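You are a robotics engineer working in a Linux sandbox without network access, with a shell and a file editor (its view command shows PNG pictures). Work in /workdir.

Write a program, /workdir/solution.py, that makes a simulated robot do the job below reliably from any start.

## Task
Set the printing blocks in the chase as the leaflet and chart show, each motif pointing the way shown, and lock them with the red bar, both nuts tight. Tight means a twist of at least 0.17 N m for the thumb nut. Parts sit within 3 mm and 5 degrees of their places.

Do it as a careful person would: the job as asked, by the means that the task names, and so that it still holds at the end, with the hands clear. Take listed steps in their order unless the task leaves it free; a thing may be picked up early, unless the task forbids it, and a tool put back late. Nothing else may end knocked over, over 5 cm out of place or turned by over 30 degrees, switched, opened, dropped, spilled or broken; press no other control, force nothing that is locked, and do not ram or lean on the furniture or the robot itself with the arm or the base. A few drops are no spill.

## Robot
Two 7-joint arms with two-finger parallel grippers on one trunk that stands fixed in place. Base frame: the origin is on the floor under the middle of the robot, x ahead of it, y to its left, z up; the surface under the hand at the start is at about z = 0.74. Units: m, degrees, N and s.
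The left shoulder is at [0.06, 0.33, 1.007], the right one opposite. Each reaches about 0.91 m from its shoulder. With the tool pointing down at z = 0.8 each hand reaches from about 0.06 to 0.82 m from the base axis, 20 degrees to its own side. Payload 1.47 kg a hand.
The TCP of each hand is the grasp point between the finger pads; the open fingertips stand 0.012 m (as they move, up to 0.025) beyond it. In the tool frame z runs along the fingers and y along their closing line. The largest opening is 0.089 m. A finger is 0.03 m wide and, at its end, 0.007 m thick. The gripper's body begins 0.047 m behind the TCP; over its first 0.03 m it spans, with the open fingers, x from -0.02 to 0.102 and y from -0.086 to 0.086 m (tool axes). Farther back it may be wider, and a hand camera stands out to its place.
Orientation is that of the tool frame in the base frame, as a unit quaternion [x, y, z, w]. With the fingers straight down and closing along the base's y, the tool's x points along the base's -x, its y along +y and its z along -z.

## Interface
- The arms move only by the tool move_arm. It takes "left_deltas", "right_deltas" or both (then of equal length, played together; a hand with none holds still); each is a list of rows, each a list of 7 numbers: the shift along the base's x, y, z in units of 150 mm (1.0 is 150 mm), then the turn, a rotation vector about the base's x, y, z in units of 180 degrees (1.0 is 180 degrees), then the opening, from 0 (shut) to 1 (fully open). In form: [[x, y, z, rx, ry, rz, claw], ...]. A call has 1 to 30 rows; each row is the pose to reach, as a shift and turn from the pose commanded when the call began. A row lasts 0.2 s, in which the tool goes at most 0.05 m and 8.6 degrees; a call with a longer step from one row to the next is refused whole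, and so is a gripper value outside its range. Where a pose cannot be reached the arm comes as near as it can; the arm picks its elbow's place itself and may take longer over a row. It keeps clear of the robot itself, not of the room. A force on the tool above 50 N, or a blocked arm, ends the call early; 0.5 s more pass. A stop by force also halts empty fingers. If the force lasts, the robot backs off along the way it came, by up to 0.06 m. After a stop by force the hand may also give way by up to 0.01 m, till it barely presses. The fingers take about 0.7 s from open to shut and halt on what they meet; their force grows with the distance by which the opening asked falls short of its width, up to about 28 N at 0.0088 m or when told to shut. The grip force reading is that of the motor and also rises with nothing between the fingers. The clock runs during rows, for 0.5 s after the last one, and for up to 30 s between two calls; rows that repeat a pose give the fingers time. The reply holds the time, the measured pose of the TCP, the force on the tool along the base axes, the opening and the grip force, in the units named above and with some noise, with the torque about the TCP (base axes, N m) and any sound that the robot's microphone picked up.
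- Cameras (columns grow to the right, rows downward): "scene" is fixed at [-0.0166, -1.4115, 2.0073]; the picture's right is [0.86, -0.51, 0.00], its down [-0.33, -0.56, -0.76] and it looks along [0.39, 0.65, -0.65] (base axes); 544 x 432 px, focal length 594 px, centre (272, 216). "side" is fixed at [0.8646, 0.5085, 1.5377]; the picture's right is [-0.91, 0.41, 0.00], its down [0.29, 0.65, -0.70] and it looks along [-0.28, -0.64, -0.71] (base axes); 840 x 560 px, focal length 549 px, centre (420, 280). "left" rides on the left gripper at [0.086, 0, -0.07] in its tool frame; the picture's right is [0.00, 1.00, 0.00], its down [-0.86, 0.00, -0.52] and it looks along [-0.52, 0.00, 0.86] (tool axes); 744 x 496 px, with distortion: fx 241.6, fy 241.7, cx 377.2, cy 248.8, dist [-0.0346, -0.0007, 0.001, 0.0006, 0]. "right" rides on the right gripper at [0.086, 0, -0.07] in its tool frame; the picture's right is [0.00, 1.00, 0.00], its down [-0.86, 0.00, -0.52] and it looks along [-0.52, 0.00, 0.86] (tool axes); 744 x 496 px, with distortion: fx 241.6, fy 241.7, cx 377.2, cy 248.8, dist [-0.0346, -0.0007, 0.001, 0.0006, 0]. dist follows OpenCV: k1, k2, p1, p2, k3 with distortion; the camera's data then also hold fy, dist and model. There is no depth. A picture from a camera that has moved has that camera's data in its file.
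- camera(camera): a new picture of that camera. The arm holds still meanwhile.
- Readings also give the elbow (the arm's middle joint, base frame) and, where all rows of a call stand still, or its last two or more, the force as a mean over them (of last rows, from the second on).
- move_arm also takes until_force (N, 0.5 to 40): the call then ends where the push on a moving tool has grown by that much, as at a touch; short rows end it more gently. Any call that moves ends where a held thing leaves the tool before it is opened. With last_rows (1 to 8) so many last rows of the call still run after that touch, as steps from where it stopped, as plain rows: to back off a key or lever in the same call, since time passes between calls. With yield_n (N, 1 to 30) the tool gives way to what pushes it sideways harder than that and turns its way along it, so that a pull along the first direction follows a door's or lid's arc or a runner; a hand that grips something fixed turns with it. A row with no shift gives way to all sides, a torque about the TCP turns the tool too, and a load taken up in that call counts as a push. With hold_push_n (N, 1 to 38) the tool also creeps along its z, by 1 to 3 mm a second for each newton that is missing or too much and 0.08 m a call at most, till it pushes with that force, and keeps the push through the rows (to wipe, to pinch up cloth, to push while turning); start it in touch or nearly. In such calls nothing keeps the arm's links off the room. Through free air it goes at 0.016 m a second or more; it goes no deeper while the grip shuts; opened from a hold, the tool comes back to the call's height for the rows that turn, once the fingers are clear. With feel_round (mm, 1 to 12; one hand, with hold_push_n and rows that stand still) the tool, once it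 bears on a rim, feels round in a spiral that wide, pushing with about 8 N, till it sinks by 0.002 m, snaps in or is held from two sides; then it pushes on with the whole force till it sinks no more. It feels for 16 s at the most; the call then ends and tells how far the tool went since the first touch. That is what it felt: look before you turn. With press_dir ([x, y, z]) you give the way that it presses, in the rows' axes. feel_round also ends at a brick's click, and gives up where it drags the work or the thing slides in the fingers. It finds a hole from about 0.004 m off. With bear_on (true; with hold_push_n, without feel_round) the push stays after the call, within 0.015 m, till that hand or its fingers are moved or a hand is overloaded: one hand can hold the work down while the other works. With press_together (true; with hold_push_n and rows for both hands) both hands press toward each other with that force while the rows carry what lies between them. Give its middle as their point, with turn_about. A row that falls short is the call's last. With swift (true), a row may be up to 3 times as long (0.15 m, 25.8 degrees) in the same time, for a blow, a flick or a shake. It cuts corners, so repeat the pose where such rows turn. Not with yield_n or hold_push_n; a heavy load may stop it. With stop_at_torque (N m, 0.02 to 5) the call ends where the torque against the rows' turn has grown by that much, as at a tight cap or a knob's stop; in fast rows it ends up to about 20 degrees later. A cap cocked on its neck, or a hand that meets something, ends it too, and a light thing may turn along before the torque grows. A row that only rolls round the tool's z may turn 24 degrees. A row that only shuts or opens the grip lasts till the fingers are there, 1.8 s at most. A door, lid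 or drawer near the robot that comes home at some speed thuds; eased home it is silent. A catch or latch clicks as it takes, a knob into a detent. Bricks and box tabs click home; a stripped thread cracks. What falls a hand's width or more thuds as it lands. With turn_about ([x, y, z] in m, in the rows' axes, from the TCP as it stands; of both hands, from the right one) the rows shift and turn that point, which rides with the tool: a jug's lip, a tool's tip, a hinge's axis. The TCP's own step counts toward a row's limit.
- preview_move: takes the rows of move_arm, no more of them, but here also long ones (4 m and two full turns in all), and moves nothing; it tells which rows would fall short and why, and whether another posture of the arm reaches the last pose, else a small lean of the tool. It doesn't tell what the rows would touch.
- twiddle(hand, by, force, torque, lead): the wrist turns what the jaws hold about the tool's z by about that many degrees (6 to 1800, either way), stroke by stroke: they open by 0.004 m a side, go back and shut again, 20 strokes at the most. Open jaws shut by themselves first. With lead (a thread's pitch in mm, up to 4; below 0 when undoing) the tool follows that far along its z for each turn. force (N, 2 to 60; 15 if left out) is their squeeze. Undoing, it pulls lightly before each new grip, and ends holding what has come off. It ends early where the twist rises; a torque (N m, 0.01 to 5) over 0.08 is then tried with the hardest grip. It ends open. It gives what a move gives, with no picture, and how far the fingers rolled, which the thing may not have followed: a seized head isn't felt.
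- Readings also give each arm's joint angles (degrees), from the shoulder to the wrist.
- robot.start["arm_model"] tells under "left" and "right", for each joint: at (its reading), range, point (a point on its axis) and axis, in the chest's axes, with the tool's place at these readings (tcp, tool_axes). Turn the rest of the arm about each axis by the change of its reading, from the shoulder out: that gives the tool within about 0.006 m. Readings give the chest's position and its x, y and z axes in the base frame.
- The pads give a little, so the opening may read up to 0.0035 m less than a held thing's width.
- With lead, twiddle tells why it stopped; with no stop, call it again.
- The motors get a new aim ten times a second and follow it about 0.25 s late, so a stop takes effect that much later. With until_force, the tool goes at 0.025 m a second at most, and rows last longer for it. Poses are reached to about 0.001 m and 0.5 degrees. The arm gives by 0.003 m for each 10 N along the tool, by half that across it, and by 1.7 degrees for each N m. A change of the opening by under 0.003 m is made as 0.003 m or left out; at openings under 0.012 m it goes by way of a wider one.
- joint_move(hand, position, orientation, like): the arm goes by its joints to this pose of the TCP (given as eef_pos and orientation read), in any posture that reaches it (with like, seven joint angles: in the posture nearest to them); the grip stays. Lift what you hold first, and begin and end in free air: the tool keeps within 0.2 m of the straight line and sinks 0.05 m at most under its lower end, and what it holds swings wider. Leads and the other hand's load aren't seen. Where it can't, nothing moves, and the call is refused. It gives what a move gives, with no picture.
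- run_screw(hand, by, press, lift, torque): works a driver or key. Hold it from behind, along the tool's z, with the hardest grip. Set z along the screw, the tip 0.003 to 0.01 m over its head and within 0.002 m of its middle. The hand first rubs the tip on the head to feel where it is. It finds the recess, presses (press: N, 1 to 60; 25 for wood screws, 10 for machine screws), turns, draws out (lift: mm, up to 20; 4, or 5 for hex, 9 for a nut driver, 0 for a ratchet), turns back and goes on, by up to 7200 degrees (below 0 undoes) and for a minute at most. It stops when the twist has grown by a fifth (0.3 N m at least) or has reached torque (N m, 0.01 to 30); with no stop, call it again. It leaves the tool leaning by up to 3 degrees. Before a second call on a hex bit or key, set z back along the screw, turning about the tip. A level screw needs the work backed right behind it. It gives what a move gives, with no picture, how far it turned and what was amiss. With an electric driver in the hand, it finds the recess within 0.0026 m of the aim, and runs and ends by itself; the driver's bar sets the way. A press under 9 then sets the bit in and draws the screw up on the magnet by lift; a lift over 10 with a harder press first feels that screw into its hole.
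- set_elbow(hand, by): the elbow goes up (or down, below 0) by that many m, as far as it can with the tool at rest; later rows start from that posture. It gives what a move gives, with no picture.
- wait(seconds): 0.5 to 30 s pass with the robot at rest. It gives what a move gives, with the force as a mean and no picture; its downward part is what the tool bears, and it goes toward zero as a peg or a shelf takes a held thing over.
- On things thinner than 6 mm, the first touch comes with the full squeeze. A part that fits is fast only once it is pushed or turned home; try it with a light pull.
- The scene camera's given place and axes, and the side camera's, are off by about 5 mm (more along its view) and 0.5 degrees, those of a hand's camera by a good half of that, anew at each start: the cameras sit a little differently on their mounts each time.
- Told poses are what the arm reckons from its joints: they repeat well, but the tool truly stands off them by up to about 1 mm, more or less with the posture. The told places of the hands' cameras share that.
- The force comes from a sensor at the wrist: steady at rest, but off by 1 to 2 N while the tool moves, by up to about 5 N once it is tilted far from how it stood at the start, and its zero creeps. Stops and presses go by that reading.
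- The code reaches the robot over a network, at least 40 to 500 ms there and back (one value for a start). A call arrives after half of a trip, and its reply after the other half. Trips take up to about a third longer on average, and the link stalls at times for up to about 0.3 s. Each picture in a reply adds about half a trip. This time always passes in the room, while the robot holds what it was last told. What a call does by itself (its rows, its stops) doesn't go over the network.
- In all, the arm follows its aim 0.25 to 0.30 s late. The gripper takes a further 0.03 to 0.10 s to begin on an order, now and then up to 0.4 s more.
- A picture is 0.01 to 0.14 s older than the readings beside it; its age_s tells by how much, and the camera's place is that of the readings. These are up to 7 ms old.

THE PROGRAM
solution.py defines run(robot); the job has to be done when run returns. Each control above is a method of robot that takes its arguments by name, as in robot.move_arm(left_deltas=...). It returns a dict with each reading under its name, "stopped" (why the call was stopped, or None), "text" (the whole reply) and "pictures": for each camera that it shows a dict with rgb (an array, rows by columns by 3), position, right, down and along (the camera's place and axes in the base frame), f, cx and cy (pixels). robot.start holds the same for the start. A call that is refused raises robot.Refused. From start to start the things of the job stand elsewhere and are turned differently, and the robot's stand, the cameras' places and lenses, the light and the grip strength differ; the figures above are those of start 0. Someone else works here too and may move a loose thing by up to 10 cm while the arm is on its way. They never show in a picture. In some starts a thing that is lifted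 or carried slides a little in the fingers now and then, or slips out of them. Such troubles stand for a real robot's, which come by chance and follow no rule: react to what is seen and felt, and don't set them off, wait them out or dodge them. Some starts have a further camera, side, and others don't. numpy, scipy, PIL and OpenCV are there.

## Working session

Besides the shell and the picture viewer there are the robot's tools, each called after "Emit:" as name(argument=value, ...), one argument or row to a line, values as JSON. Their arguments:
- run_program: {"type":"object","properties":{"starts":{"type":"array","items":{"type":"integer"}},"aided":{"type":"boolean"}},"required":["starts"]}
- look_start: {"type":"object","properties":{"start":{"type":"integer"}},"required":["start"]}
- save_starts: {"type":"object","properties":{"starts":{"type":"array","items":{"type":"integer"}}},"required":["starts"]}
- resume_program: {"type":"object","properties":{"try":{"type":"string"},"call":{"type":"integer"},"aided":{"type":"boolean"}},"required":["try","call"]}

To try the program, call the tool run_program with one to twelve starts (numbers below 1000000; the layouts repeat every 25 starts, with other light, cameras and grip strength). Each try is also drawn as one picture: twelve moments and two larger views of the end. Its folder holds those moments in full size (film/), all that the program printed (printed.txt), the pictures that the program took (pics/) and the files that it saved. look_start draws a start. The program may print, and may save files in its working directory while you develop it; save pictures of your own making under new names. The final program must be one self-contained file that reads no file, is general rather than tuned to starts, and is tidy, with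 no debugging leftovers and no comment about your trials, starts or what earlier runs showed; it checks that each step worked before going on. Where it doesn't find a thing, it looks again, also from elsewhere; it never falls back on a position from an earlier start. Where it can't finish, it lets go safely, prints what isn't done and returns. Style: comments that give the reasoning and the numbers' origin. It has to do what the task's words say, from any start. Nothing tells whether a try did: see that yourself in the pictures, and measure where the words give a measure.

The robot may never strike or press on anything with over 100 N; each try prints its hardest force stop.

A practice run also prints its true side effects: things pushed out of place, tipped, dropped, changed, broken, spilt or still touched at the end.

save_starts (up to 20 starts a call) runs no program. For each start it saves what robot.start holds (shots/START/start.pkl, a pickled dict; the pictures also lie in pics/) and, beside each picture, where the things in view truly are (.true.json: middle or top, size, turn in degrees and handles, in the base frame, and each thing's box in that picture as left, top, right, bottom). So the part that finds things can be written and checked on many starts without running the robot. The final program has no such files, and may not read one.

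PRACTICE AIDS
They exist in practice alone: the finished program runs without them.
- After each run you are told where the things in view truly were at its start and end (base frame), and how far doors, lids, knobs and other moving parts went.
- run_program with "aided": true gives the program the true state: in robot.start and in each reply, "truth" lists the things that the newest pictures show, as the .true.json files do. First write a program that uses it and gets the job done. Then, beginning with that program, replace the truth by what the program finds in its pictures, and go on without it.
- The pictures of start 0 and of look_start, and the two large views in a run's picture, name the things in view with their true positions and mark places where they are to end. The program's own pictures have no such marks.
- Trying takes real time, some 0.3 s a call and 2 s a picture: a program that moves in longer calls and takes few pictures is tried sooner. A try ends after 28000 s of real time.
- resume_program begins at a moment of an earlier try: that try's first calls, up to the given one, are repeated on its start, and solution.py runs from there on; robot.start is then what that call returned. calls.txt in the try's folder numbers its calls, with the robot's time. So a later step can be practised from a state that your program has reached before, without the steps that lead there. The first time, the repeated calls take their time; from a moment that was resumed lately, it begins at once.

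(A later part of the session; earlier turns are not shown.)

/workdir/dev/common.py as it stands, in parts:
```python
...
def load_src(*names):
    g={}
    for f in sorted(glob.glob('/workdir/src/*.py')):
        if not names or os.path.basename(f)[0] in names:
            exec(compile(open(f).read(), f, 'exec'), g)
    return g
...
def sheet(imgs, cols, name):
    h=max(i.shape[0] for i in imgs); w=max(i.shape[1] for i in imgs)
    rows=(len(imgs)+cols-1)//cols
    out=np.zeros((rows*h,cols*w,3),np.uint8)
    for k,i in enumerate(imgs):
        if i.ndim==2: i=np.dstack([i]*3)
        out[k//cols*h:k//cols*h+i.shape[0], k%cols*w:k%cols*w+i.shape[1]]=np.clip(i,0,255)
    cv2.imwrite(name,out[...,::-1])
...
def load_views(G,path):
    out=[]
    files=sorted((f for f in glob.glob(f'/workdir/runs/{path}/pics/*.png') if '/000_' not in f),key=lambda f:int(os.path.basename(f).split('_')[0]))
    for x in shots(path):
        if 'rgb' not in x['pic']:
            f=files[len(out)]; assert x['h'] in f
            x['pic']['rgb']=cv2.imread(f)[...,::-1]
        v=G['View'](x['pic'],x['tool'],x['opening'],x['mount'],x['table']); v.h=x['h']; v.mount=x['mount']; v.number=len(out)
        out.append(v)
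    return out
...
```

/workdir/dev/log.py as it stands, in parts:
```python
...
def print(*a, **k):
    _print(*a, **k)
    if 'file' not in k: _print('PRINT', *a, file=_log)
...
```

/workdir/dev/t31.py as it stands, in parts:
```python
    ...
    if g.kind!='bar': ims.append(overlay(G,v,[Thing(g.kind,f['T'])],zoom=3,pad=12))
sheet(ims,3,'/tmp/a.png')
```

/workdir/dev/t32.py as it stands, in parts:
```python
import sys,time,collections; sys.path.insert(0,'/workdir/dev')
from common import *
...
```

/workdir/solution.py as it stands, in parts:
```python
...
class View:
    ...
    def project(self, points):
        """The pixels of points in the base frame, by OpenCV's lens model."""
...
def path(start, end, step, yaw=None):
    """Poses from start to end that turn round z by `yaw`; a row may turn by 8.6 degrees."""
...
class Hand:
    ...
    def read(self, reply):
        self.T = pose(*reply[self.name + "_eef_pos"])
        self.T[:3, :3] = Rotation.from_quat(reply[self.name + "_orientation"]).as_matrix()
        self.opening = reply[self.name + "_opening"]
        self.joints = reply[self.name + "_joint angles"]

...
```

Emit:
run_program(
  starts=[66,67,68,69,70,71,72,73,74,75,76,77],
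)

```text
start 66: the program ran to its end; ended at 985 s after 489 calls; force stops 0; side effects: none; picture: runs/026_start66/film.png
truly, at the start (base frame, m): flower block middle [0.491, -0.033, 0.752], turned 104.0 degrees; leaf block middle [0.79, 0.142, 0.752], turned 75.0 degrees; tulip block middle [0.749, -0.547, 0.752], turned 132.0 degrees; half spacer middle [0.81, 0.055, 0.748], turned 111.0 degrees; tulip block middle [0.353, 0.132, 0.752], turned -100.0 degrees; flower block middle [0.445, -0.397, 0.752], turned -150.0 degrees; leaf block middle [0.73, 0.252, 0.752], turned 78.0 degrees; flower block middle [0.617, -0.574, 0.752], turned 91.0 degrees; leaf block middle [0.418, -0.579, 0.752], turned -162.0 degrees; tulip block middle [0.547, 0.127, 0.752], turned -125.0 degrees; half spacer middle [0.688, -0.557, 0.748], turned 98.0 degrees; tulip block middle [0.527, -0.421, 0.752], turned 50.0 degrees; flower block middle [0.619, -0.49, 0.752], turned -22.0 degrees; leaf block middle [0.383, -0.13, 0.752], turned -56.0 degrees; locking bar middle [0.786, -0.181, 0.751], turned -83.0 degrees; thumb nut middle [0.643, 0.023, 0.746], turned 160.0 degrees
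truly, at the end (base frame, m): flower block middle [0.68, -0.106, 0.76], turned 90.0 degrees; leaf block middle [0.58, -0.293, 0.76], turned 90.0 degrees; tulip block middle [0.66, -0.293, 0.76], turned 90.0 degrees; half spacer middle [0.69, -0.293, 0.756], turned 90.0 degrees; tulip block middle [0.6, -0.106, 0.76], turned -90.0 degrees; flower block middle [0.62, -0.168, 0.76], turned 180.0 degrees; leaf block middle [0.58, -0.169, 0.76], turned 90.0 degrees; flower block middle [0.62, -0.292, 0.76], turned 90.0 degrees; leaf block middle [0.64, -0.23, 0.76], turned -90.0 degrees; tulip block middle [0.66, -0.168, 0.76], turned 90.0 degrees; half spacer middle [0.69, -0.169, 0.756], turned -90.0 degrees; tulip block middle [0.6, -0.23, 0.76], turned -90.0 degrees; flower block middle [0.68, -0.23, 0.76], turned 0.0 degrees; leaf block middle [0.64, -0.106, 0.76], turned -90.0 degrees; locking bar middle [0.542, -0.2, 0.759], turned -90.0 degrees; thumb nut middle [0.522, -0.115, 0.764], turned 172.0 degrees
Done.

start 67: the program ran to its end; ended at 911 s after 523 calls; force stops 0; side effects: none; picture: runs/026_start67/film.png
truly, at the start (base frame, m): flower block middle [0.601, 0.37, 0.752], turned -102.0 degrees; leaf block middle [0.669, 0.445, 0.752], turned -8.0 degrees; tulip block middle [0.793, -0.22, 0.752], turned -67.0 degrees; half spacer middle [0.526, 0.221, 0.748], turned -61.0 degrees; tulip block middle [0.599, 0.295, 0.752], turned 130.0 degrees; flower block middle [0.465, 0.057, 0.752], turned -145.0 degrees; leaf block middle [0.775, 0.157, 0.752], turned 6.0 degrees; flower block middle [0.706, -0.476, 0.752], turned 87.0 degrees; leaf block middle [0.673, -0.213, 0.752], turned -171.0 degrees; tulip block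 middle [0.449, -0.117, 0.752], turned -29.0 degrees; half spacer middle [0.539, -0.235, 0.748], turned -51.0 degrees; tulip block middle [0.511, -0.305, 0.752], turned -180.0 degrees; flower block middle [0.626, -0.357, 0.752], turned -148.0 degrees; leaf block middle [0.424, 0.173, 0.752], turned -20.0 degrees; locking bar middle [0.768, -0.01, 0.751], turned -82.0 degrees; thumb nut middle [0.774, 0.38, 0.746], turned -103.0 degrees
truly, at the end (base frame, m): flower block middle [0.68, 0.093, 0.76], turned -90.0 degrees; leaf block middle [0.64, 0.093, 0.76], turned -90.0 degrees; tulip block middle [0.66, -0.093, 0.76], turned 90.0 degrees; half spacer middle [0.69, 0.031, 0.756], turned -90.0 degrees; tulip block middle [0.66, 0.031, 0.76], turned 90.0 degrees; flower block middle [0.62, 0.031, 0.76], turned 180.0 degrees; leaf block middle [0.58, -0.093, 0.76], turned 90.0 degrees; flower block middle [0.62, -0.093, 0.76], turned 90.0 degrees; leaf block middle [0.64, -0.031, 0.76], turned -90.0 degrees; tulip block middle [0.6, 0.093, 0.76], turned -90.0 degrees; half spacer middle [0.69, -0.093, 0.756], turned 90.0 degrees; tulip block middle [0.6, -0.031, 0.76], turned -90.0 degrees; flower block middle [0.68, -0.031, 0.76], turned 180.0 degrees; leaf block middle [0.58, 0.031, 0.76], turned 90.0 degrees; locking bar middle [0.542, 0.001, 0.759], turned -90.0 degrees; thumb nut middle [0.522, -0.085, 0.764], turned 149.0 degrees
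the tulip of column 1: the tulip isn't where it was
Done.

start 68: the program ran to its end; ended at 1076 s after 646 calls; force stops 0; side effects: none; picture: runs/026_start68/film.png
truly, at the start (base frame, m): flower block middle [0.544, 0.129, 0.752], turned -58.0 degrees; leaf block middle [0.614, 0.358, 0.752], turned 142.0 degrees; tulip block middle [0.462, -0.139, 0.752], turned -66.0 degrees; half spacer middle [0.418, 0.29, 0.748], turned 37.0 degrees; tulip block middle [0.807, -0.037, 0.752], turned 35.0 degrees; flower block middle [0.729, -0.453, 0.752], turned 38.0 degrees; leaf block middle [0.603, 0.211, 0.752], turned -8.0 degrees; flower block middle [0.427, -0.461, 0.752], turned -125.0 degrees; leaf block middle [0.503, -0.495, 0.752], turned 114.0 degrees; tulip block middle [0.744, 0.169, 0.752], turned -78.0 degrees; half spacer middle [0.523, -0.257, 0.748], turned -149.0 degrees; tulip block middle [0.638, -0.357, 0.752], turned 32.0 degrees; flower block middle [0.556, -0.423, 0.752], turned 176.0 degrees; leaf block middle [0.814, 0.11, 0.752], turned 65.0 degrees; locking bar middle [0.788, -0.252, 0.751], turned 95.0 degrees; thumb nut middle [0.67, 0.135, 0.746], turned 73.0 degrees
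truly, at the end (base frame, m): flower block middle [0.68, -0.007, 0.76], turned -90.0 degrees; leaf block middle [0.58, -0.069, 0.76], turned 90.0 degrees; tulip block middle [0.6, -0.13, 0.76], turned -90.0 degrees; half spacer middle [0.69, -0.068, 0.756], turned 90.0 degrees; tulip block middle [0.66, -0.193, 0.76], turned 90.0 degrees; flower block middle [0.68, -0.131, 0.76], turned 90.0 degrees; leaf block middle [0.64, -0.007, 0.76], turned -90.0 degrees; flower block middle [0.62, -0.193, 0.76], turned -90.0 degrees; leaf block middle [0.64, -0.13, 0.76], turned -90.0 degrees; tulip block middle [0.6, -0.007, 0.76], turned -90.0 degrees; half spacer middle [0.69, -0.192, 0.756], turned -90.0 degrees; tulip block middle [0.66, -0.069, 0.76], turned 90.0 degrees; flower block middle [0.62, -0.068, 0.76], turned -180.0 degrees; leaf block middle [0.58, -0.193, 0.76], turned 90.0 degrees; locking bar middle [0.543, -0.1, 0.759], turned -90.0 degrees; thumb nut middle [0.522, -0.015, 0.764], turned 70.0 degrees
the flower of column 2: stopped in row 7 (right hand): the held thing left the tool; the commanded pose is now the measured one
the leaf of column 2: stopped in row 8 (left hand): the held thing left the tool; the commanded pose is now the measured one
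the tulip of column 3: stopped in row 5 (right hand): the held thing left the tool; the commanded pose is now the measured one
Done.

start 69: the program ran to its end; ended at 914 s after 518 calls; force stops 0; side effects: none; picture: runs/026_start69/film.png
truly, at the start (base frame, m): flower block middle [0.367, -0.069, 0.752], turned -128.0 degrees; leaf block middle [0.65, 0.148, 0.752], turned -99.0 degrees; tulip block middle [0.729, -0.671, 0.752], turned -175.0 degrees; half spacer middle [0.456, 0.14, 0.748], turned -112.0 degrees; tulip block middle [0.568, -0.013, 0.752], turned 89.0 degrees; flower block middle [0.8, -0.43, 0.752], turned -67.0 degrees; leaf block middle [0.447, -0.072, 0.752], turned -134.0 degrees; flower block middle [0.337, -0.356, 0.752], turned 14.0 degrees; leaf block middle [0.694, -0.398, 0.752], turned -145.0 degrees; tulip block middle [0.511, 0.111, 0.752], turned -173.0 degrees; half spacer middle [0.44, -0.317, 0.748], turned -170.0 degrees; tulip block middle [0.473, -0.615, 0.752], turned 148.0 degrees; flower block middle [0.605, -0.475, 0.752], turned -158.0 degrees; leaf block middle [0.777, 0.202, 0.752], turned -118.0 degrees; locking bar middle [0.787, -0.034, 0.751], turned -78.0 degrees; thumb nut middle [0.66, 0.023, 0.746], turned -173.0 degrees
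truly, at the end (base frame, m): flower block middle [0.68, -0.106, 0.76], turned -180.0 degrees; leaf block middle [0.64, -0.23, 0.76], turned -90.0 degrees; tulip block middle [0.66, -0.293, 0.76], turned 90.0 degrees; half spacer middle [0.69, -0.168, 0.756], turned -90.0 degrees; tulip block middle [0.66, -0.168, 0.76], turned 90.0 degrees; flower block middle [0.62, -0.292, 0.76], turned -90.0 degrees; leaf block middle [0.64, -0.106, 0.76], turned -90.0 degrees; flower block middle [0.68, -0.23, 0.76], turned 0.0 degrees; leaf block middle [0.58, -0.169, 0.76], turned 90.0 degrees; tulip block middle [0.6, -0.107, 0.76], turned -90.0 degrees; half spacer middle [0.69, -0.293, 0.756], turned -90.0 degrees; tulip block middle [0.6, -0.231, 0.76], turned -90.0 degrees; flower block middle [0.62, -0.169, 0.76], turned -180.0 degrees; leaf block middle [0.58, -0.292, 0.76], turned 90.0 degrees; locking bar middle [0.542, -0.199, 0.759], turned -90.0 degrees; thumb nut middle [0.522, -0.115, 0.764], turned -162.0 degrees
the leaf of column 4: stopped in row 6 (left hand): the held thing left the tool; the commanded pose is now the measured one
Done.

start 70: the program ran to its end; ended at 1103 s after 596 calls; force stops 0; side effects: none; picture: runs/026_start70/film.png
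truly, at the start (base frame, m): flower block middle [0.761, 0.01, 0.752], turned 179.0 degrees; leaf block middle [0.371, 0.22, 0.752], turned -133.0 degrees; tulip block middle [0.629, -0.45, 0.752], turned 69.0 degrees; half spacer middle [0.466, 0.367, 0.748], turned -2.0 degrees; tulip block middle [0.623, 0.133, 0.752], turned 179.0 degrees; flower block middle [0.423, -0.223, 0.752], turned 103.0 degrees; leaf block middle [0.608, 0.307, 0.752], turned 86.0 degrees; flower block middle [0.565, -0.505, 0.752], turned -177.0 degrees; leaf block middle [0.805, -0.336, 0.752], turned -67.0 degrees; tulip block middle [0.473, -0.15, 0.752], turned -139.0 degrees; half spacer middle [0.496, -0.452, 0.748], turned 77.0 degrees; tulip block middle [0.397, -0.365, 0.752], turned 177.0 degrees; flower block middle [0.693, -0.315, 0.752], turned 19.0 degrees; leaf block middle [0.757, 0.186, 0.752], turned -168.0 degrees; locking bar middle [0.788, -0.148, 0.751], turned -93.0 degrees; thumb nut middle [0.363, 0.01, 0.746], turned 39.0 degrees
truly, at the end (base frame, m): flower block middle [0.62, -0.193, 0.76], turned 90.0 degrees; leaf block middle [0.64, -0.007, 0.76], turned -90.0 degrees; tulip block middle [0.66, -0.068, 0.76], turned 90.0 degrees; half spacer middle [0.69, -0.069, 0.756], turned -90.0 degrees; tulip block middle [0.6, -0.007, 0.76], turned -90.0 degrees; flower block middle [0.68, -0.006, 0.76], turned 90.0 degrees; leaf block middle [0.578, -0.069, 0.76], turned 90.0 degrees; flower block middle [0.68, -0.131, 0.76], turned -180.0 degrees; leaf block middle [0.578, -0.193, 0.76], turned 90.0 degrees; tulip block middle [0.6, -0.131, 0.76], turned -90.0 degrees; half spacer middle [0.69, -0.193, 0.756], turned -90.0 degrees; tulip block middle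 [0.66, -0.193, 0.76], turned 90.0 degrees; flower block middle [0.62, -0.068, 0.76], turned 0.0 degrees; leaf block middle [0.64, -0.131, 0.76], turned -90.0 degrees; locking bar middle [0.542, -0.1, 0.759], turned -90.0 degrees; thumb nut middle [0.522, -0.015, 0.764], turned 27.0 degrees
the bar: stopped in row 11 (right hand): the held thing left the tool; the commanded pose is now the measured one
Done.

start 71: the program ran to its end; ended at 883 s after 505 calls; force stops 0; side effects: none; picture: runs/026_start71/film.png
truly, at the start (base frame, m): flower block middle [0.411, 0.172, 0.752], turned 114.0 degrees; leaf block middle [0.48, 0.323, 0.752], turned 57.0 degrees; tulip block middle [0.771, -0.348, 0.752], turned -130.0 degrees; half spacer middle [0.674, 0.068, 0.748], turned 89.0 degrees; tulip block middle [0.464, -0.031, 0.752], turned -111.0 degrees; flower block middle [0.578, -0.349, 0.752], turned -30.0 degrees; leaf block middle [0.689, 0.2, 0.752], turned -155.0 degrees; flower block middle [0.472, -0.146, 0.752], turned 111.0 degrees; leaf block middle [0.7, -0.339, 0.752], turned -89.0 degrees; tulip block middle [0.582, 0.182, 0.752], turned 24.0 degrees; half spacer middle [0.613, -0.471, 0.748], turned -179.0 degrees; tulip block middle [0.452, -0.514, 0.752], turned 125.0 degrees; flower block middle [0.763, -0.44, 0.752], turned 127.0 degrees; leaf block middle [0.426, 0.088, 0.752], turned -46.0 degrees; locking bar middle [0.779, -0.132, 0.751], turned -80.0 degrees; thumb nut middle [0.559, 0.029, 0.746], turned 154.0 degrees
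truly, at the end (base frame, m): flower block middle [0.68, -0.056, 0.76], turned 90.0 degrees; leaf block middle [0.58, -0.119, 0.76], turned 90.0 degrees; tulip block middle [0.6, -0.18, 0.76], turned -90.0 degrees; half spacer middle [0.69, -0.118, 0.756], turned 90.0 degrees; tulip block middle [0.6, -0.057, 0.76], turned -90.0 degrees; flower block middle [0.68, -0.181, 0.76], turned 0.0 degrees; leaf block middle [0.58, -0.243, 0.76], turned 90.0 degrees; flower block middle [0.62, -0.119, 0.76], turned 90.0 degrees; leaf block middle [0.64, -0.18, 0.76], turned -90.0 degrees; tulip block middle [0.66, -0.243, 0.76], turned 90.0 degrees; half spacer middle [0.69, -0.242, 0.756], turned -90.0 degrees; tulip block middle [0.66, -0.118, 0.76], turned 90.0 degrees; flower block middle [0.62, -0.243, 0.76], turned -180.0 degrees; leaf block middle [0.64, -0.056, 0.76], turned -90.0 degrees; locking bar middle [0.543, -0.15, 0.759], turned -90.0 degrees; thumb nut middle [0.522, -0.065, 0.764], turned 151.0 degrees
the spacer of column 2: stopped in row 5 (right hand): the held thing left the tool; the commanded pose is now the measured one
Done.

start 72: the program ran to its end; ended at 1059 s after 519 calls; force stops 0; side effects: none; picture: runs/026_start72/film.png
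truly, at the start (base frame, m): flower block middle [0.643, 0.078, 0.752], turned -31.0 degrees; leaf block middle [0.777, 0.158, 0.752], turned -2.0 degrees; tulip block middle [0.392, -0.14, 0.752], turned 180.0 degrees; half spacer middle [0.616, 0.155, 0.748], turned 136.0 degrees; tulip block middle [0.454, 0.238, 0.752], turned 108.0 degrees; flower block middle [0.799, -0.235, 0.752], turned -59.0 degrees; leaf block middle [0.54, 0.242, 0.752], turned 116.0 degrees; flower block middle [0.564, -0.395, 0.752], turned 145.0 degrees; leaf block middle [0.798, -0.463, 0.752], turned -107.0 degrees; tulip block middle [0.777, 0.254, 0.752], turned -173.0 degrees; half spacer middle [0.55, -0.301, 0.748], turned 5.0 degrees; tulip block middle [0.493, -0.484, 0.752], turned 1.0 degrees; flower block middle [0.477, -0.234, 0.752], turned -2.0 degrees; leaf block middle [0.485, 0.067, 0.752], turned 16.0 degrees; locking bar middle [0.781, -0.025, 0.751], turned -86.0 degrees; thumb nut middle [0.545, 0.115, 0.746], turned -75.0 degrees
truly, at the end (base frame, m): flower block middle [0.68, -0.006, 0.76], turned -90.0 degrees; leaf block middle [0.58, -0.193, 0.76], turned 90.0 degrees; tulip block middle [0.6, -0.007, 0.76], turned -90.0 degrees; half spacer middle [0.69, -0.069, 0.756], turned 90.0 degrees; tulip block middle [0.66, -0.068, 0.76], turned 90.0 degrees; flower block middle [0.62, -0.193, 0.76], turned -90.0 degrees; leaf block middle [0.58, -0.069, 0.76], turned 90.0 degrees; flower block middle [0.68, -0.13, 0.76], turned -180.0 degrees; leaf block middle [0.64, -0.131, 0.76], turned -90.0 degrees; tulip block middle [0.66, -0.192, 0.76], turned 90.0 degrees; half spacer middle [0.69, -0.193, 0.756], turned 90.0 degrees; tulip block middle [0.6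, -0.131, 0.76], turned -90.0 degrees; flower block middle [0.62, -0.069, 0.76], turned 0.0 degrees; leaf block middle [0.64, -0.006, 0.76], turned -90.0 degrees; locking bar middle [0.543, -0.099, 0.759], turned -90.0 degrees; thumb nut middle [0.522, -0.015, 0.764], turned -59.0 degrees
the spacer of column 2: the spacer isn't where it was
Done.

start 73: the program ran to its end; ended at 1151 s after 628 calls; force stops 0; side effects: none; picture: runs/026_start73/film.png
truly, at the start (base frame, m): flower block middle [0.474, 0.119, 0.752], turned 18.0 degrees; leaf block middle [0.466, 0.281, 0.752], turned -28.0 degrees; tulip block middle [0.542, -0.263, 0.752], turned -44.0 degrees; half spacer middle [0.631, 0.148, 0.748], turned -176.0 degrees; tulip block middle [0.437, 0.38, 0.752], turned 56.0 degrees; flower block middle [0.418, -0.154, 0.752], turned -87.0 degrees; leaf block middle [0.557, 0.188, 0.752], turned 114.0 degrees; flower block middle [0.723, -0.429, 0.752], turned -34.0 degrees; leaf block middle [0.459, -0.335, 0.752], turned 120.0 degrees; tulip block middle [0.587, 0.269, 0.752], turned -82.0 degrees; half spacer middle [0.55, -0.516, 0.748], turned 157.0 degrees; tulip block middle [0.622, -0.332, 0.752], turned -58.0 degrees; flower block middle [0.728, -0.339, 0.752], turned 107.0 degrees; leaf block middle [0.418, -0.072, 0.752], turned -17.0 degrees; locking bar middle [0.738, 0.033, 0.751], turned 109.0 degrees; thumb nut middle [0.392, 0.247, 0.746], turned 117.0 degrees
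truly, at the end (base frame, m): flower block middle [0.68, -0.006, 0.76], turned 0.0 degrees; leaf block middle [0.64, -0.006, 0.76], turned -90.0 degrees; tulip block middle [0.66, -0.192, 0.76], turned 90.0 degrees; half spacer middle [0.69, -0.192, 0.756], turned -90.0 degrees; tulip block middle [0.66, -0.069, 0.76], turned 90.0 degrees; flower block middle [0.62, -0.069, 0.76], turned 0.0 degrees; leaf block middle [0.64, -0.13, 0.76], turned -90.0 degrees; flower block middle [0.62, -0.192, 0.76], turned 0.0 degrees; leaf block middle [0.58, -0.193, 0.76], turned 90.0 degrees; tulip block middle [0.6, -0.006, 0.76], turned -90.0 degrees; half spacer middle [0.69, -0.068, 0.756], turned -90.0 degrees; tulip block middle [0.6, -0.13, 0.76], turned -90.0 degrees; flower block middle [0.68, -0.131, 0.76], turned 90.0 degrees; leaf block middle [0.58, -0.069, 0.76], turned 90.0 degrees; locking bar middle [0.543, -0.1, 0.759], turned -90.0 degrees; thumb nut middle [0.522, -0.015, 0.764], turned 126.0 degrees
the leaf of column 2: stopped in row 9 (left hand): the held thing left the tool; the commanded pose is now the measured one
the right nut: stopped in row 12 (right hand): the held thing left the tool; the commanded pose is now the measured one
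Done.

start 74: the program ran to its end; ended at 1012 s after 497 calls; force stops 0; side effects: none; picture: runs/026_start74/film.png
truly, at the start (base frame, m): flower block middle [0.63, 0.213, 0.752], turned -118.0 degrees; leaf block middle [0.542, 0.033, 0.752], turned -43.0 degrees; tulip block middle [0.411, -0.378, 0.752], turned 84.0 degrees; half spacer middle [0.741, 0.093, 0.748], turned 143.0 degrees; tulip block middle [0.48, 0.29, 0.752], turned -64.0 degrees; flower block middle [0.544, -0.384, 0.752], turned 44.0 degrees; leaf block middle [0.344, -0.037, 0.752], turned 92.0 degrees; flower block middle [0.729, -0.446, 0.752], turned 7.0 degrees; leaf block middle [0.652, -0.59, 0.752], turned 144.0 degrees; tulip block middle [0.336, 0.063, 0.752], turned 168.0 degrees; half spacer middle [0.691, -0.331, 0.748], turned 24.0 degrees; tulip block middle [0.427, -0.121, 0.752], turned 100.0 degrees; flower block middle [0.626, -0.429, 0.752], turned 156.0 degrees; leaf block middle [0.617, 0.31, 0.752], turned 163.0 degrees; locking bar middle [0.757, -0.132, 0.751], turned -90.0 degrees; thumb nut middle [0.676, 0.113, 0.746], turned 17.0 degrees
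truly, at the end (base frame, m): flower block middle [0.62, -0.119, 0.76], turned -90.0 degrees; leaf block middle [0.64, -0.056, 0.76], turned -90.0 degrees; tulip block middle [0.66, -0.242, 0.76], turned 90.0 degrees; half spacer middle [0.69, -0.242, 0.756], turned -90.0 degrees; tulip block middle [0.6, -0.057, 0.76], turned -90.0 degrees; flower block middle [0.68, -0.056, 0.76], turned 90.0 degrees; leaf block middle [0.58, -0.243, 0.76], turned 90.0 degrees; flower block middle [0.62, -0.243, 0.76], turned 0.0 degrees; leaf block middle [0.64, -0.18, 0.76], turned -90.0 degrees; tulip block middle [0.66, -0.118, 0.76], turned 90.0 degrees; half spacer middle [0.69, -0.118, 0.756], turned 90.0 degrees; tulip block middle [0.6, -0.18, 0.76], turned -90.0 degrees; flower block middle [0.68, -0.181, 0.76], turned -180.0 degrees; leaf block middle [0.58, -0.119, 0.76], turned 90.0 degrees; locking bar middle [0.542, -0.15, 0.759], turned -90.0 degrees; thumb nut middle [0.522, -0.065, 0.764], turned 20.0 degrees
Done.

start 75: the program ran to its end; ended at 834 s after 484 calls; force stops 0; side effects: none; picture: runs/026_start75/film.png
truly, at the start (base frame, m): flower block middle [0.801, 0.067, 0.752], turned 141.0 degrees; leaf block middle [0.695, 0.07, 0.752], turned -88.0 degrees; tulip block middle [0.54, -0.382, 0.752], turned 26.0 degrees; half spacer middle [0.757, 0.133, 0.748], turned -173.0 degrees; tulip block middle [0.549, 0.082, 0.752], turned 53.0 degrees; flower block middle [0.718, -0.624, 0.752], turned 138.0 degrees; leaf block middle [0.534, -0.013, 0.752], turned -51.0 degrees; flower block middle [0.524, -0.535, 0.752], turned 142.0 degrees; leaf block middle [0.376, -0.312, 0.752], turned -8.0 degrees; tulip block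 middle [0.473, 0.055, 0.752], turned 4.0 degrees; half spacer middle [0.782, -0.38, 0.748], turned 142.0 degrees; tulip block middle [0.399, -0.207, 0.752], turned -20.0 degrees; flower block middle [0.615, -0.644, 0.752], turned 139.0 degrees; leaf block middle [0.604, 0.195, 0.752], turned -147.0 degrees; locking bar middle [0.783, -0.167, 0.751], turned -93.0 degrees; thumb nut middle [0.556, 0.288, 0.746], turned -93.0 degrees
truly, at the end (base frame, m): flower block middle [0.62, -0.293, 0.76], turned 90.0 degrees; leaf block middle [0.64, -0.23, 0.76], turned -90.0 degrees; tulip block middle [0.66, -0.293, 0.76], turned 90.0 degrees; half spacer middle [0.69, -0.292, 0.756], turned -90.0 degrees; tulip block middle [0.66, -0.169, 0.76], turned 90.0 degrees; flower block middle [0.68, -0.23, 0.76], turned 180.0 degrees; leaf block middle [0.64, -0.106, 0.76], turned -90.0 degrees; flower block middle [0.68, -0.106, 0.76], turned -180.0 degrees; leaf block middle [0.58, -0.168, 0.76], turned 90.0 degrees; tulip block middle [0.6, -0.106, 0.76], turned -90.0 degrees; half spacer middle [0.69, -0.168, 0.756], turned -90.0 degrees; tulip block middle [0.6, -0.23, 0.76], turned -90.0 degrees; flower block middle [0.62, -0.169, 0.76], turned 180.0 degrees; leaf block middle [0.58, -0.293, 0.76], turned 90.0 degrees; locking bar middle [0.543, -0.2, 0.759], turned -90.0 degrees; thumb nut middle [0.522, -0.115, 0.764], turned -159.0 degrees
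Done.

start 76: the program ran to its end; ended at 924 s after 504 calls; force stops 0; side effects: none; picture: runs/026_start76/film.png
truly, at the start (base frame, m): flower block middle [0.555, 0.253, 0.752], turned 25.0 degrees; leaf block middle [0.748, 0.139, 0.752], turned 83.0 degrees; tulip block middle [0.522, -0.339, 0.752], turned -4.0 degrees; half spacer middle [0.678, 0.341, 0.748], turned 25.0 degrees; tulip block middle [0.767, 0.242, 0.752], turned 166.0 degrees; flower block middle [0.459, -0.253, 0.752], turned -174.0 degrees; leaf block middle [0.425, -0.005, 0.752], turned -39.0 degrees; flower block middle [0.527, -0.478, 0.752], turned 158.0 degrees; leaf block middle [0.448, -0.089, 0.752], turned 141.0 degrees; tulip block middle [0.565, 0.132, 0.752], turned 157.0 degrees; half spacer middle [0.744, -0.415, 0.748], turned 73.0 degrees; tulip block middle [0.671, -0.293, 0.752], turned 162.0 degrees; flower block middle [0.772, -0.311, 0.752], turned -143.0 degrees; leaf block middle [0.44, 0.262, 0.752], turned 108.0 degrees; locking bar middle [0.762, -0.124, 0.751], turned 91.0 degrees; thumb nut middle [0.687, 0.066, 0.746], turned -125.0 degrees
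truly, at the end (base frame, m): flower block middle [0.68, -0.007, 0.76], turned 0.0 degrees; leaf block middle [0.58, -0.193, 0.76], turned 90.0 degrees; tulip block middle [0.6, -0.13, 0.76], turned -90.0 degrees; half spacer middle [0.69, -0.069, 0.756], turned -90.0 degrees; tulip block middle [0.66, -0.193, 0.76], turned 90.0 degrees; flower block middle [0.62, -0.069, 0.76], turned 180.0 degrees; leaf block middle [0.64, -0.007, 0.76], turned -90.0 degrees; flower block middle [0.68, -0.131, 0.76], turned -180.0 degrees; leaf block middle [0.64, -0.131, 0.76], turned -90.0 degrees; tulip block middle [0.6, -0.007, 0.76], turned -90.0 degrees; half spacer middle [0.69, -0.192, 0.756], turned 90.0 degrees; tulip block middle [0.66, -0.068, 0.76], turned 90.0 degrees; flower block middle [0.62, -0.192, 0.76], turned -180.0 degrees; leaf block middle [0.58, -0.069, 0.76], turned 90.0 degrees; locking bar middle [0.542, -0.1, 0.759], turned -90.0 degrees; thumb nut middle [0.522, -0.015, 0.764], turned -113.0 degrees
Done.

start 77: the program ran to its end; ended at 1015 s after 570 calls; force stops 0; side effects: none; picture: runs/026_start77/film.png
truly, at the start (base frame, m): flower block middle [0.654, 0.375, 0.752], turned -59.0 degrees; leaf block middle [0.677, 0.303, 0.752], turned 91.0 degrees; tulip block middle [0.351, -0.135, 0.752], turned 68.0 degrees; half spacer middle [0.396, 0.216, 0.748], turned 0.0 degrees; tulip block middle [0.452, 0.478, 0.752], turned -92.0 degrees; flower block middle [0.363, 0.1, 0.752], turned 156.0 degrees; leaf block middle [0.472, 0.239, 0.752], turned 87.0 degrees; flower block middle [0.56, -0.263, 0.752], turned -148.0 degrees; leaf block middle [0.782, -0.059, 0.752], turned -148.0 degrees; tulip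 block middle [0.554, 0.412, 0.752], turned -23.0 degrees; half spacer middle [0.714, -0.134, 0.748], turned 87.0 degrees; tulip block middle [0.586, -0.111, 0.752], turned -124.0 degrees; flower block middle [0.785, -0.302, 0.752], turned -12.0 degrees; leaf block middle [0.784, 0.419, 0.752], turned 97.0 degrees; locking bar middle [0.794, 0.1, 0.751], turned -90.0 degrees; thumb nut middle [0.585, 0.292, 0.746], turned 15.0 degrees
truly, at the end (base frame, m): flower block middle [0.68, 0.193, 0.76], turned -90.0 degrees; leaf block middle [0.64, 0.193, 0.76], turned -90.0 degrees; tulip block middle [0.66, 0.007, 0.76], turned 90.0 degrees; half spacer middle [0.69, 0.131, 0.756], turned -90.0 degrees; tulip block middle [0.599, 0.194, 0.76], turned -90.0 degrees; flower block middle [0.62, 0.131, 0.76], turned 180.0 degrees; leaf block middle [0.58, 0.131, 0.76], turned 90.0 degrees; flower block middle [0.68, 0.07, 0.76], turned -180.0 degrees; leaf block middle [0.64, 0.07, 0.76], turned -90.0 degrees; tulip block middle [0.66, 0.131, 0.76], turned 90.0 degrees; half spacer middle [0.69, 0.008, 0.756], turned 90.0 degrees; tulip block middle [0.6, 0.07, 0.76], turned -90.0 degrees; flower block middle [0.62, 0.007, 0.76], turned 0.0 degrees; leaf block middle [0.58, 0.008, 0.76], turned 90.0 degrees; locking bar middle [0.543, 0.101, 0.759], turned -90.0 degrees; thumb nut middle [0.522, 0.185, 0.764], turned 9.0 degrees
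the bar: stopped in row 5 (left hand): the held thing left the tool; the commanded pose is now the measured one
the right nut: stopped in row 15 (right hand): the held thing left the tool; the commanded pose is now the measured one
Done.
```

```bash
cd /workdir; python - <<'E'
import cv2,glob,os,json,numpy as np
def num(f): return int(os.path.basename(f).split('_')[0])
tiles=[]
for r in sorted(glob.glob('runs/026_start*')):
    fs=sorted((f for f in glob.glob(r+'/pics/*.png') if num(f)),key=num)
    # the check picture of each nut follows a long run of calls without a picture (the strokes)
    after=[b for a,b in zip(fs,fs[1:]) if num(b)-num(a)>60]
    row=[]
    for f in after[-2:]:
        im=cv2.imread(f); im=cv2.convertScaleAbs(im,alpha=115/im.mean() if im.mean()<115 else 1)[130:350,250:500].copy()
        cv2.putText(im,r[-2:],(3,18),0,.6,(255,255,255),2); row.append(im)
    print(r,len(after),open(r+'/solution.py').read()==open('solution.py').read())
    tiles.append(np.hstack(row))
cv2.imwrite('/tmp/a.png',np.vstack([np.hstack(tiles[i:i+3]) for i in range(0,12,3)]))
ends=[cv2.imread(sorted(glob.glob(r+'/film/*.png'))[-1]) for r in sorted(glob.glob('runs/026_start*'))]
print(sorted(os.listdir('runs/026_start70/film')),[e.shape for e in ends][:3])
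E
```

```text
runs/026_start66 2 True
runs/026_start67 2 True
runs/026_start68 2 True
runs/026_start69 2 True
runs/026_start70 2 True
runs/026_start71 2 True
runs/026_start72 2 True
runs/026_start73 2 True
runs/026_start74 2 True
runs/026_start75 2 True
runs/026_start76 2 True
runs/026_start77 2 True
['00_0s.png', '01_37s.png', '02_85s.png', '03_122s.png', '04_204s.png', '05_287s.png', '06_358s.png', '07_494s.png', '08_678s.png', '09_846s.png', '10_990s.png', '11_1103s.png'] [(400, 640, 3), (400, 640, 3), (400, 640, 3)]
```

View /tmp/a.png

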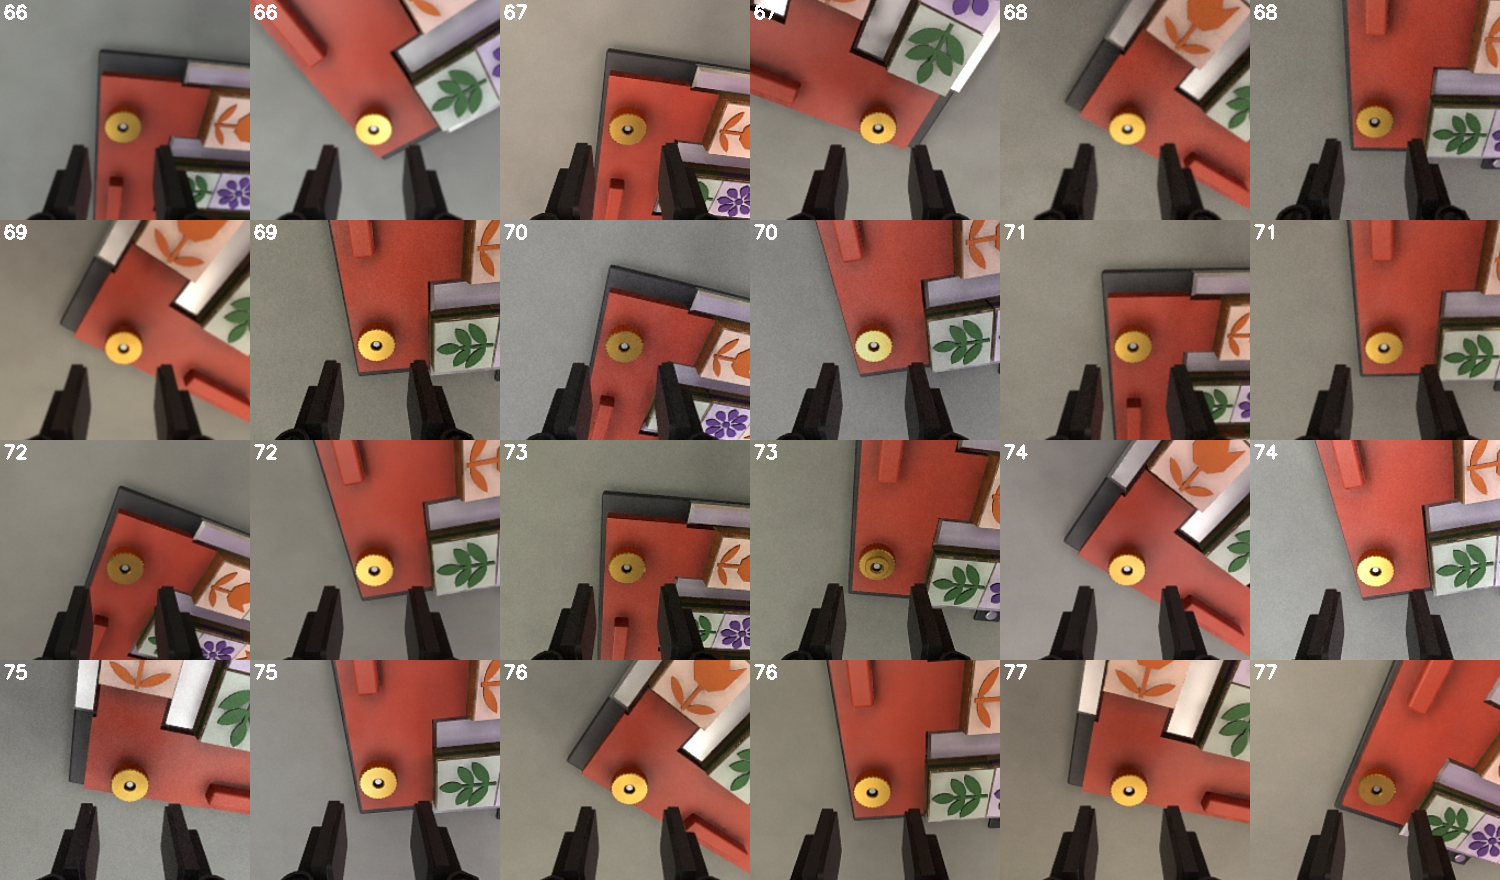

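```bash
cd /workdir; cp solution.py backup/solution_026.py; cat dev/topple.py; python - <<'E'
import sys; sys.path.insert(0,'/workdir/dev')
from common import *
import re
G=load_src(); globals().update(G)
tiles=[]; idx=[]
for r in sorted(glob.glob('runs/02[0-5]*/log.txt')+glob.glob('runs/019*/log.txt')):
    run=r.split('/')[1]; L=open(r).read().split('\n'); dropped=False; vs=None
    for i,l in enumerate(L):
        if re.match(r'PRINT the \w+ nut: (stopped|FORCED|the part)',l): dropped=True
        if dropped and l.startswith('  pick nut'):
            for k in L[i+1:i+12]:
                q=re.match(r'      fit nut \[(\d+)\] pre ([\d.]+) score ([\d.]+) \(([-\d.]+) ([-\d.]+) ([-\d.]+)',k)
                if q:
                    vs=vs or load_views(G,run); v=vs[int(q[1])]
                    u=v.project(np.array([float(q[j]) for j in(4,5,6)])/1000+(0,0,.008)).astype(int)
                    im=cv2.resize(v.rgb[u[1]-35:u[1]+35,u[0]-35:u[0]+35].astype(np.uint8),None,fx=3,fy=3,interpolation=cv2.INTER_CUBIC)
                    cv2.putText(im,'%s #%s %s'%(run[-2:],q[1],q[3]),(3,16),0,.55,(255,255,255),2); tiles.append(im); break
            dropped=False
sheet(tiles,6,'/tmp/a.png')
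E
```

```text
# ---- development only: topple some parts before the job, to exercise the tipping
TOPPLE = dict(what=[('spacer', 1), ('leaf', 2), ('flower', 1), ('nut', 1)])
def _topple(job, kind, times):
    tb = job.table
    part = min((p for p in tb.loose if p.kind == kind), key=lambda p: apart(p.T, pose(0.5, 0)))
    size = np.diff(part.shape.boxes[0], axis=0)[0] / MM
    name = 'test ' + kind
    TOPPLED[name] = Toppled((), tuple(size), 80); SHAPES[name] = part.shape; GRIPS[name] = make_grips(name)
    fake = Thing(name, part.T); tb.loose[tb.loose.index(part)] = fake
    sym = part.shape.symmetry; part.shape.symmetry = max(sym, 90)
    move = tb.tipping(fake); part.shape.symmetry = sym
    tb.loose[tb.loose.index(fake)] = part; del TOPPLED[name]
    if not move: return print('cannot topple', kind)
    job.use(move.hand); hand = job.hand
    job.pick(part, move.grip)
    hand.travel(raised(move.drop @ move.grip.T, HOVER)); hand.descend(move.drop @ move.grip.T, beyond=4 * MM); job.let_go()
    tb.loose.remove(part)
    centre = pose(*move.drop[:3, 3])
    found = tb.find_strays(job.look_round(centre), centre)
    print('TOPPLED', kind, [(p.kind, round(p.score, 2)) for p in sorted(found, key=lambda p: -p.score)[:3]])
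    if times > 1:
        part = tb.loose[-1]; T = part.T @ pose(yaw=180); old = TOPPLED[part.kind]
        fake = Thing(part.kind, T); tb.loose[-1] = fake
        move = tb.tipping(fake); job.use(move.hand); hand = job.hand
        hand.asked = move.grip.width + 2 * FINGER_GAP
        hand.swing(T @ pose(z=HOVER) @ move.grip.T); hand.descend(T @ move.grip.T); hand.set_opening(0)
        hand.travel(raised(move.drop @ move.grip.T, HOVER)); hand.descend(move.drop @ move.grip.T, beyond=4 * MM); job.let_go()
        tb.loose.remove(fake); centre = pose(*move.drop[:3, 3])
        found = tb.find_strays(job.look_round(centre), centre)
        print('TOPPLED again', kind, [(p.kind, round(p.score, 2)) for p in sorted(found, key=lambda p: -p.score)[:3]])
_do = Job.do
def _toppling_do(self):
    self.survey()
    for kind, times in TOPPLE['what']:
        try: _topple(self, kind, times)
        except Exception: print(_tb.format_exc()[-400:]); self.get_clear()
    _do(self)
Job.do = _toppling_do
```

View /tmp/a.png

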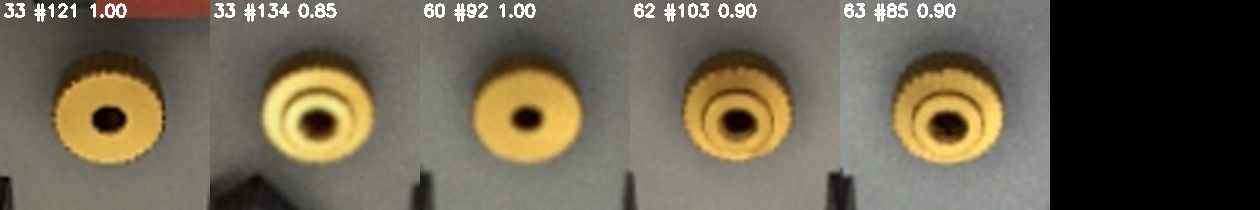

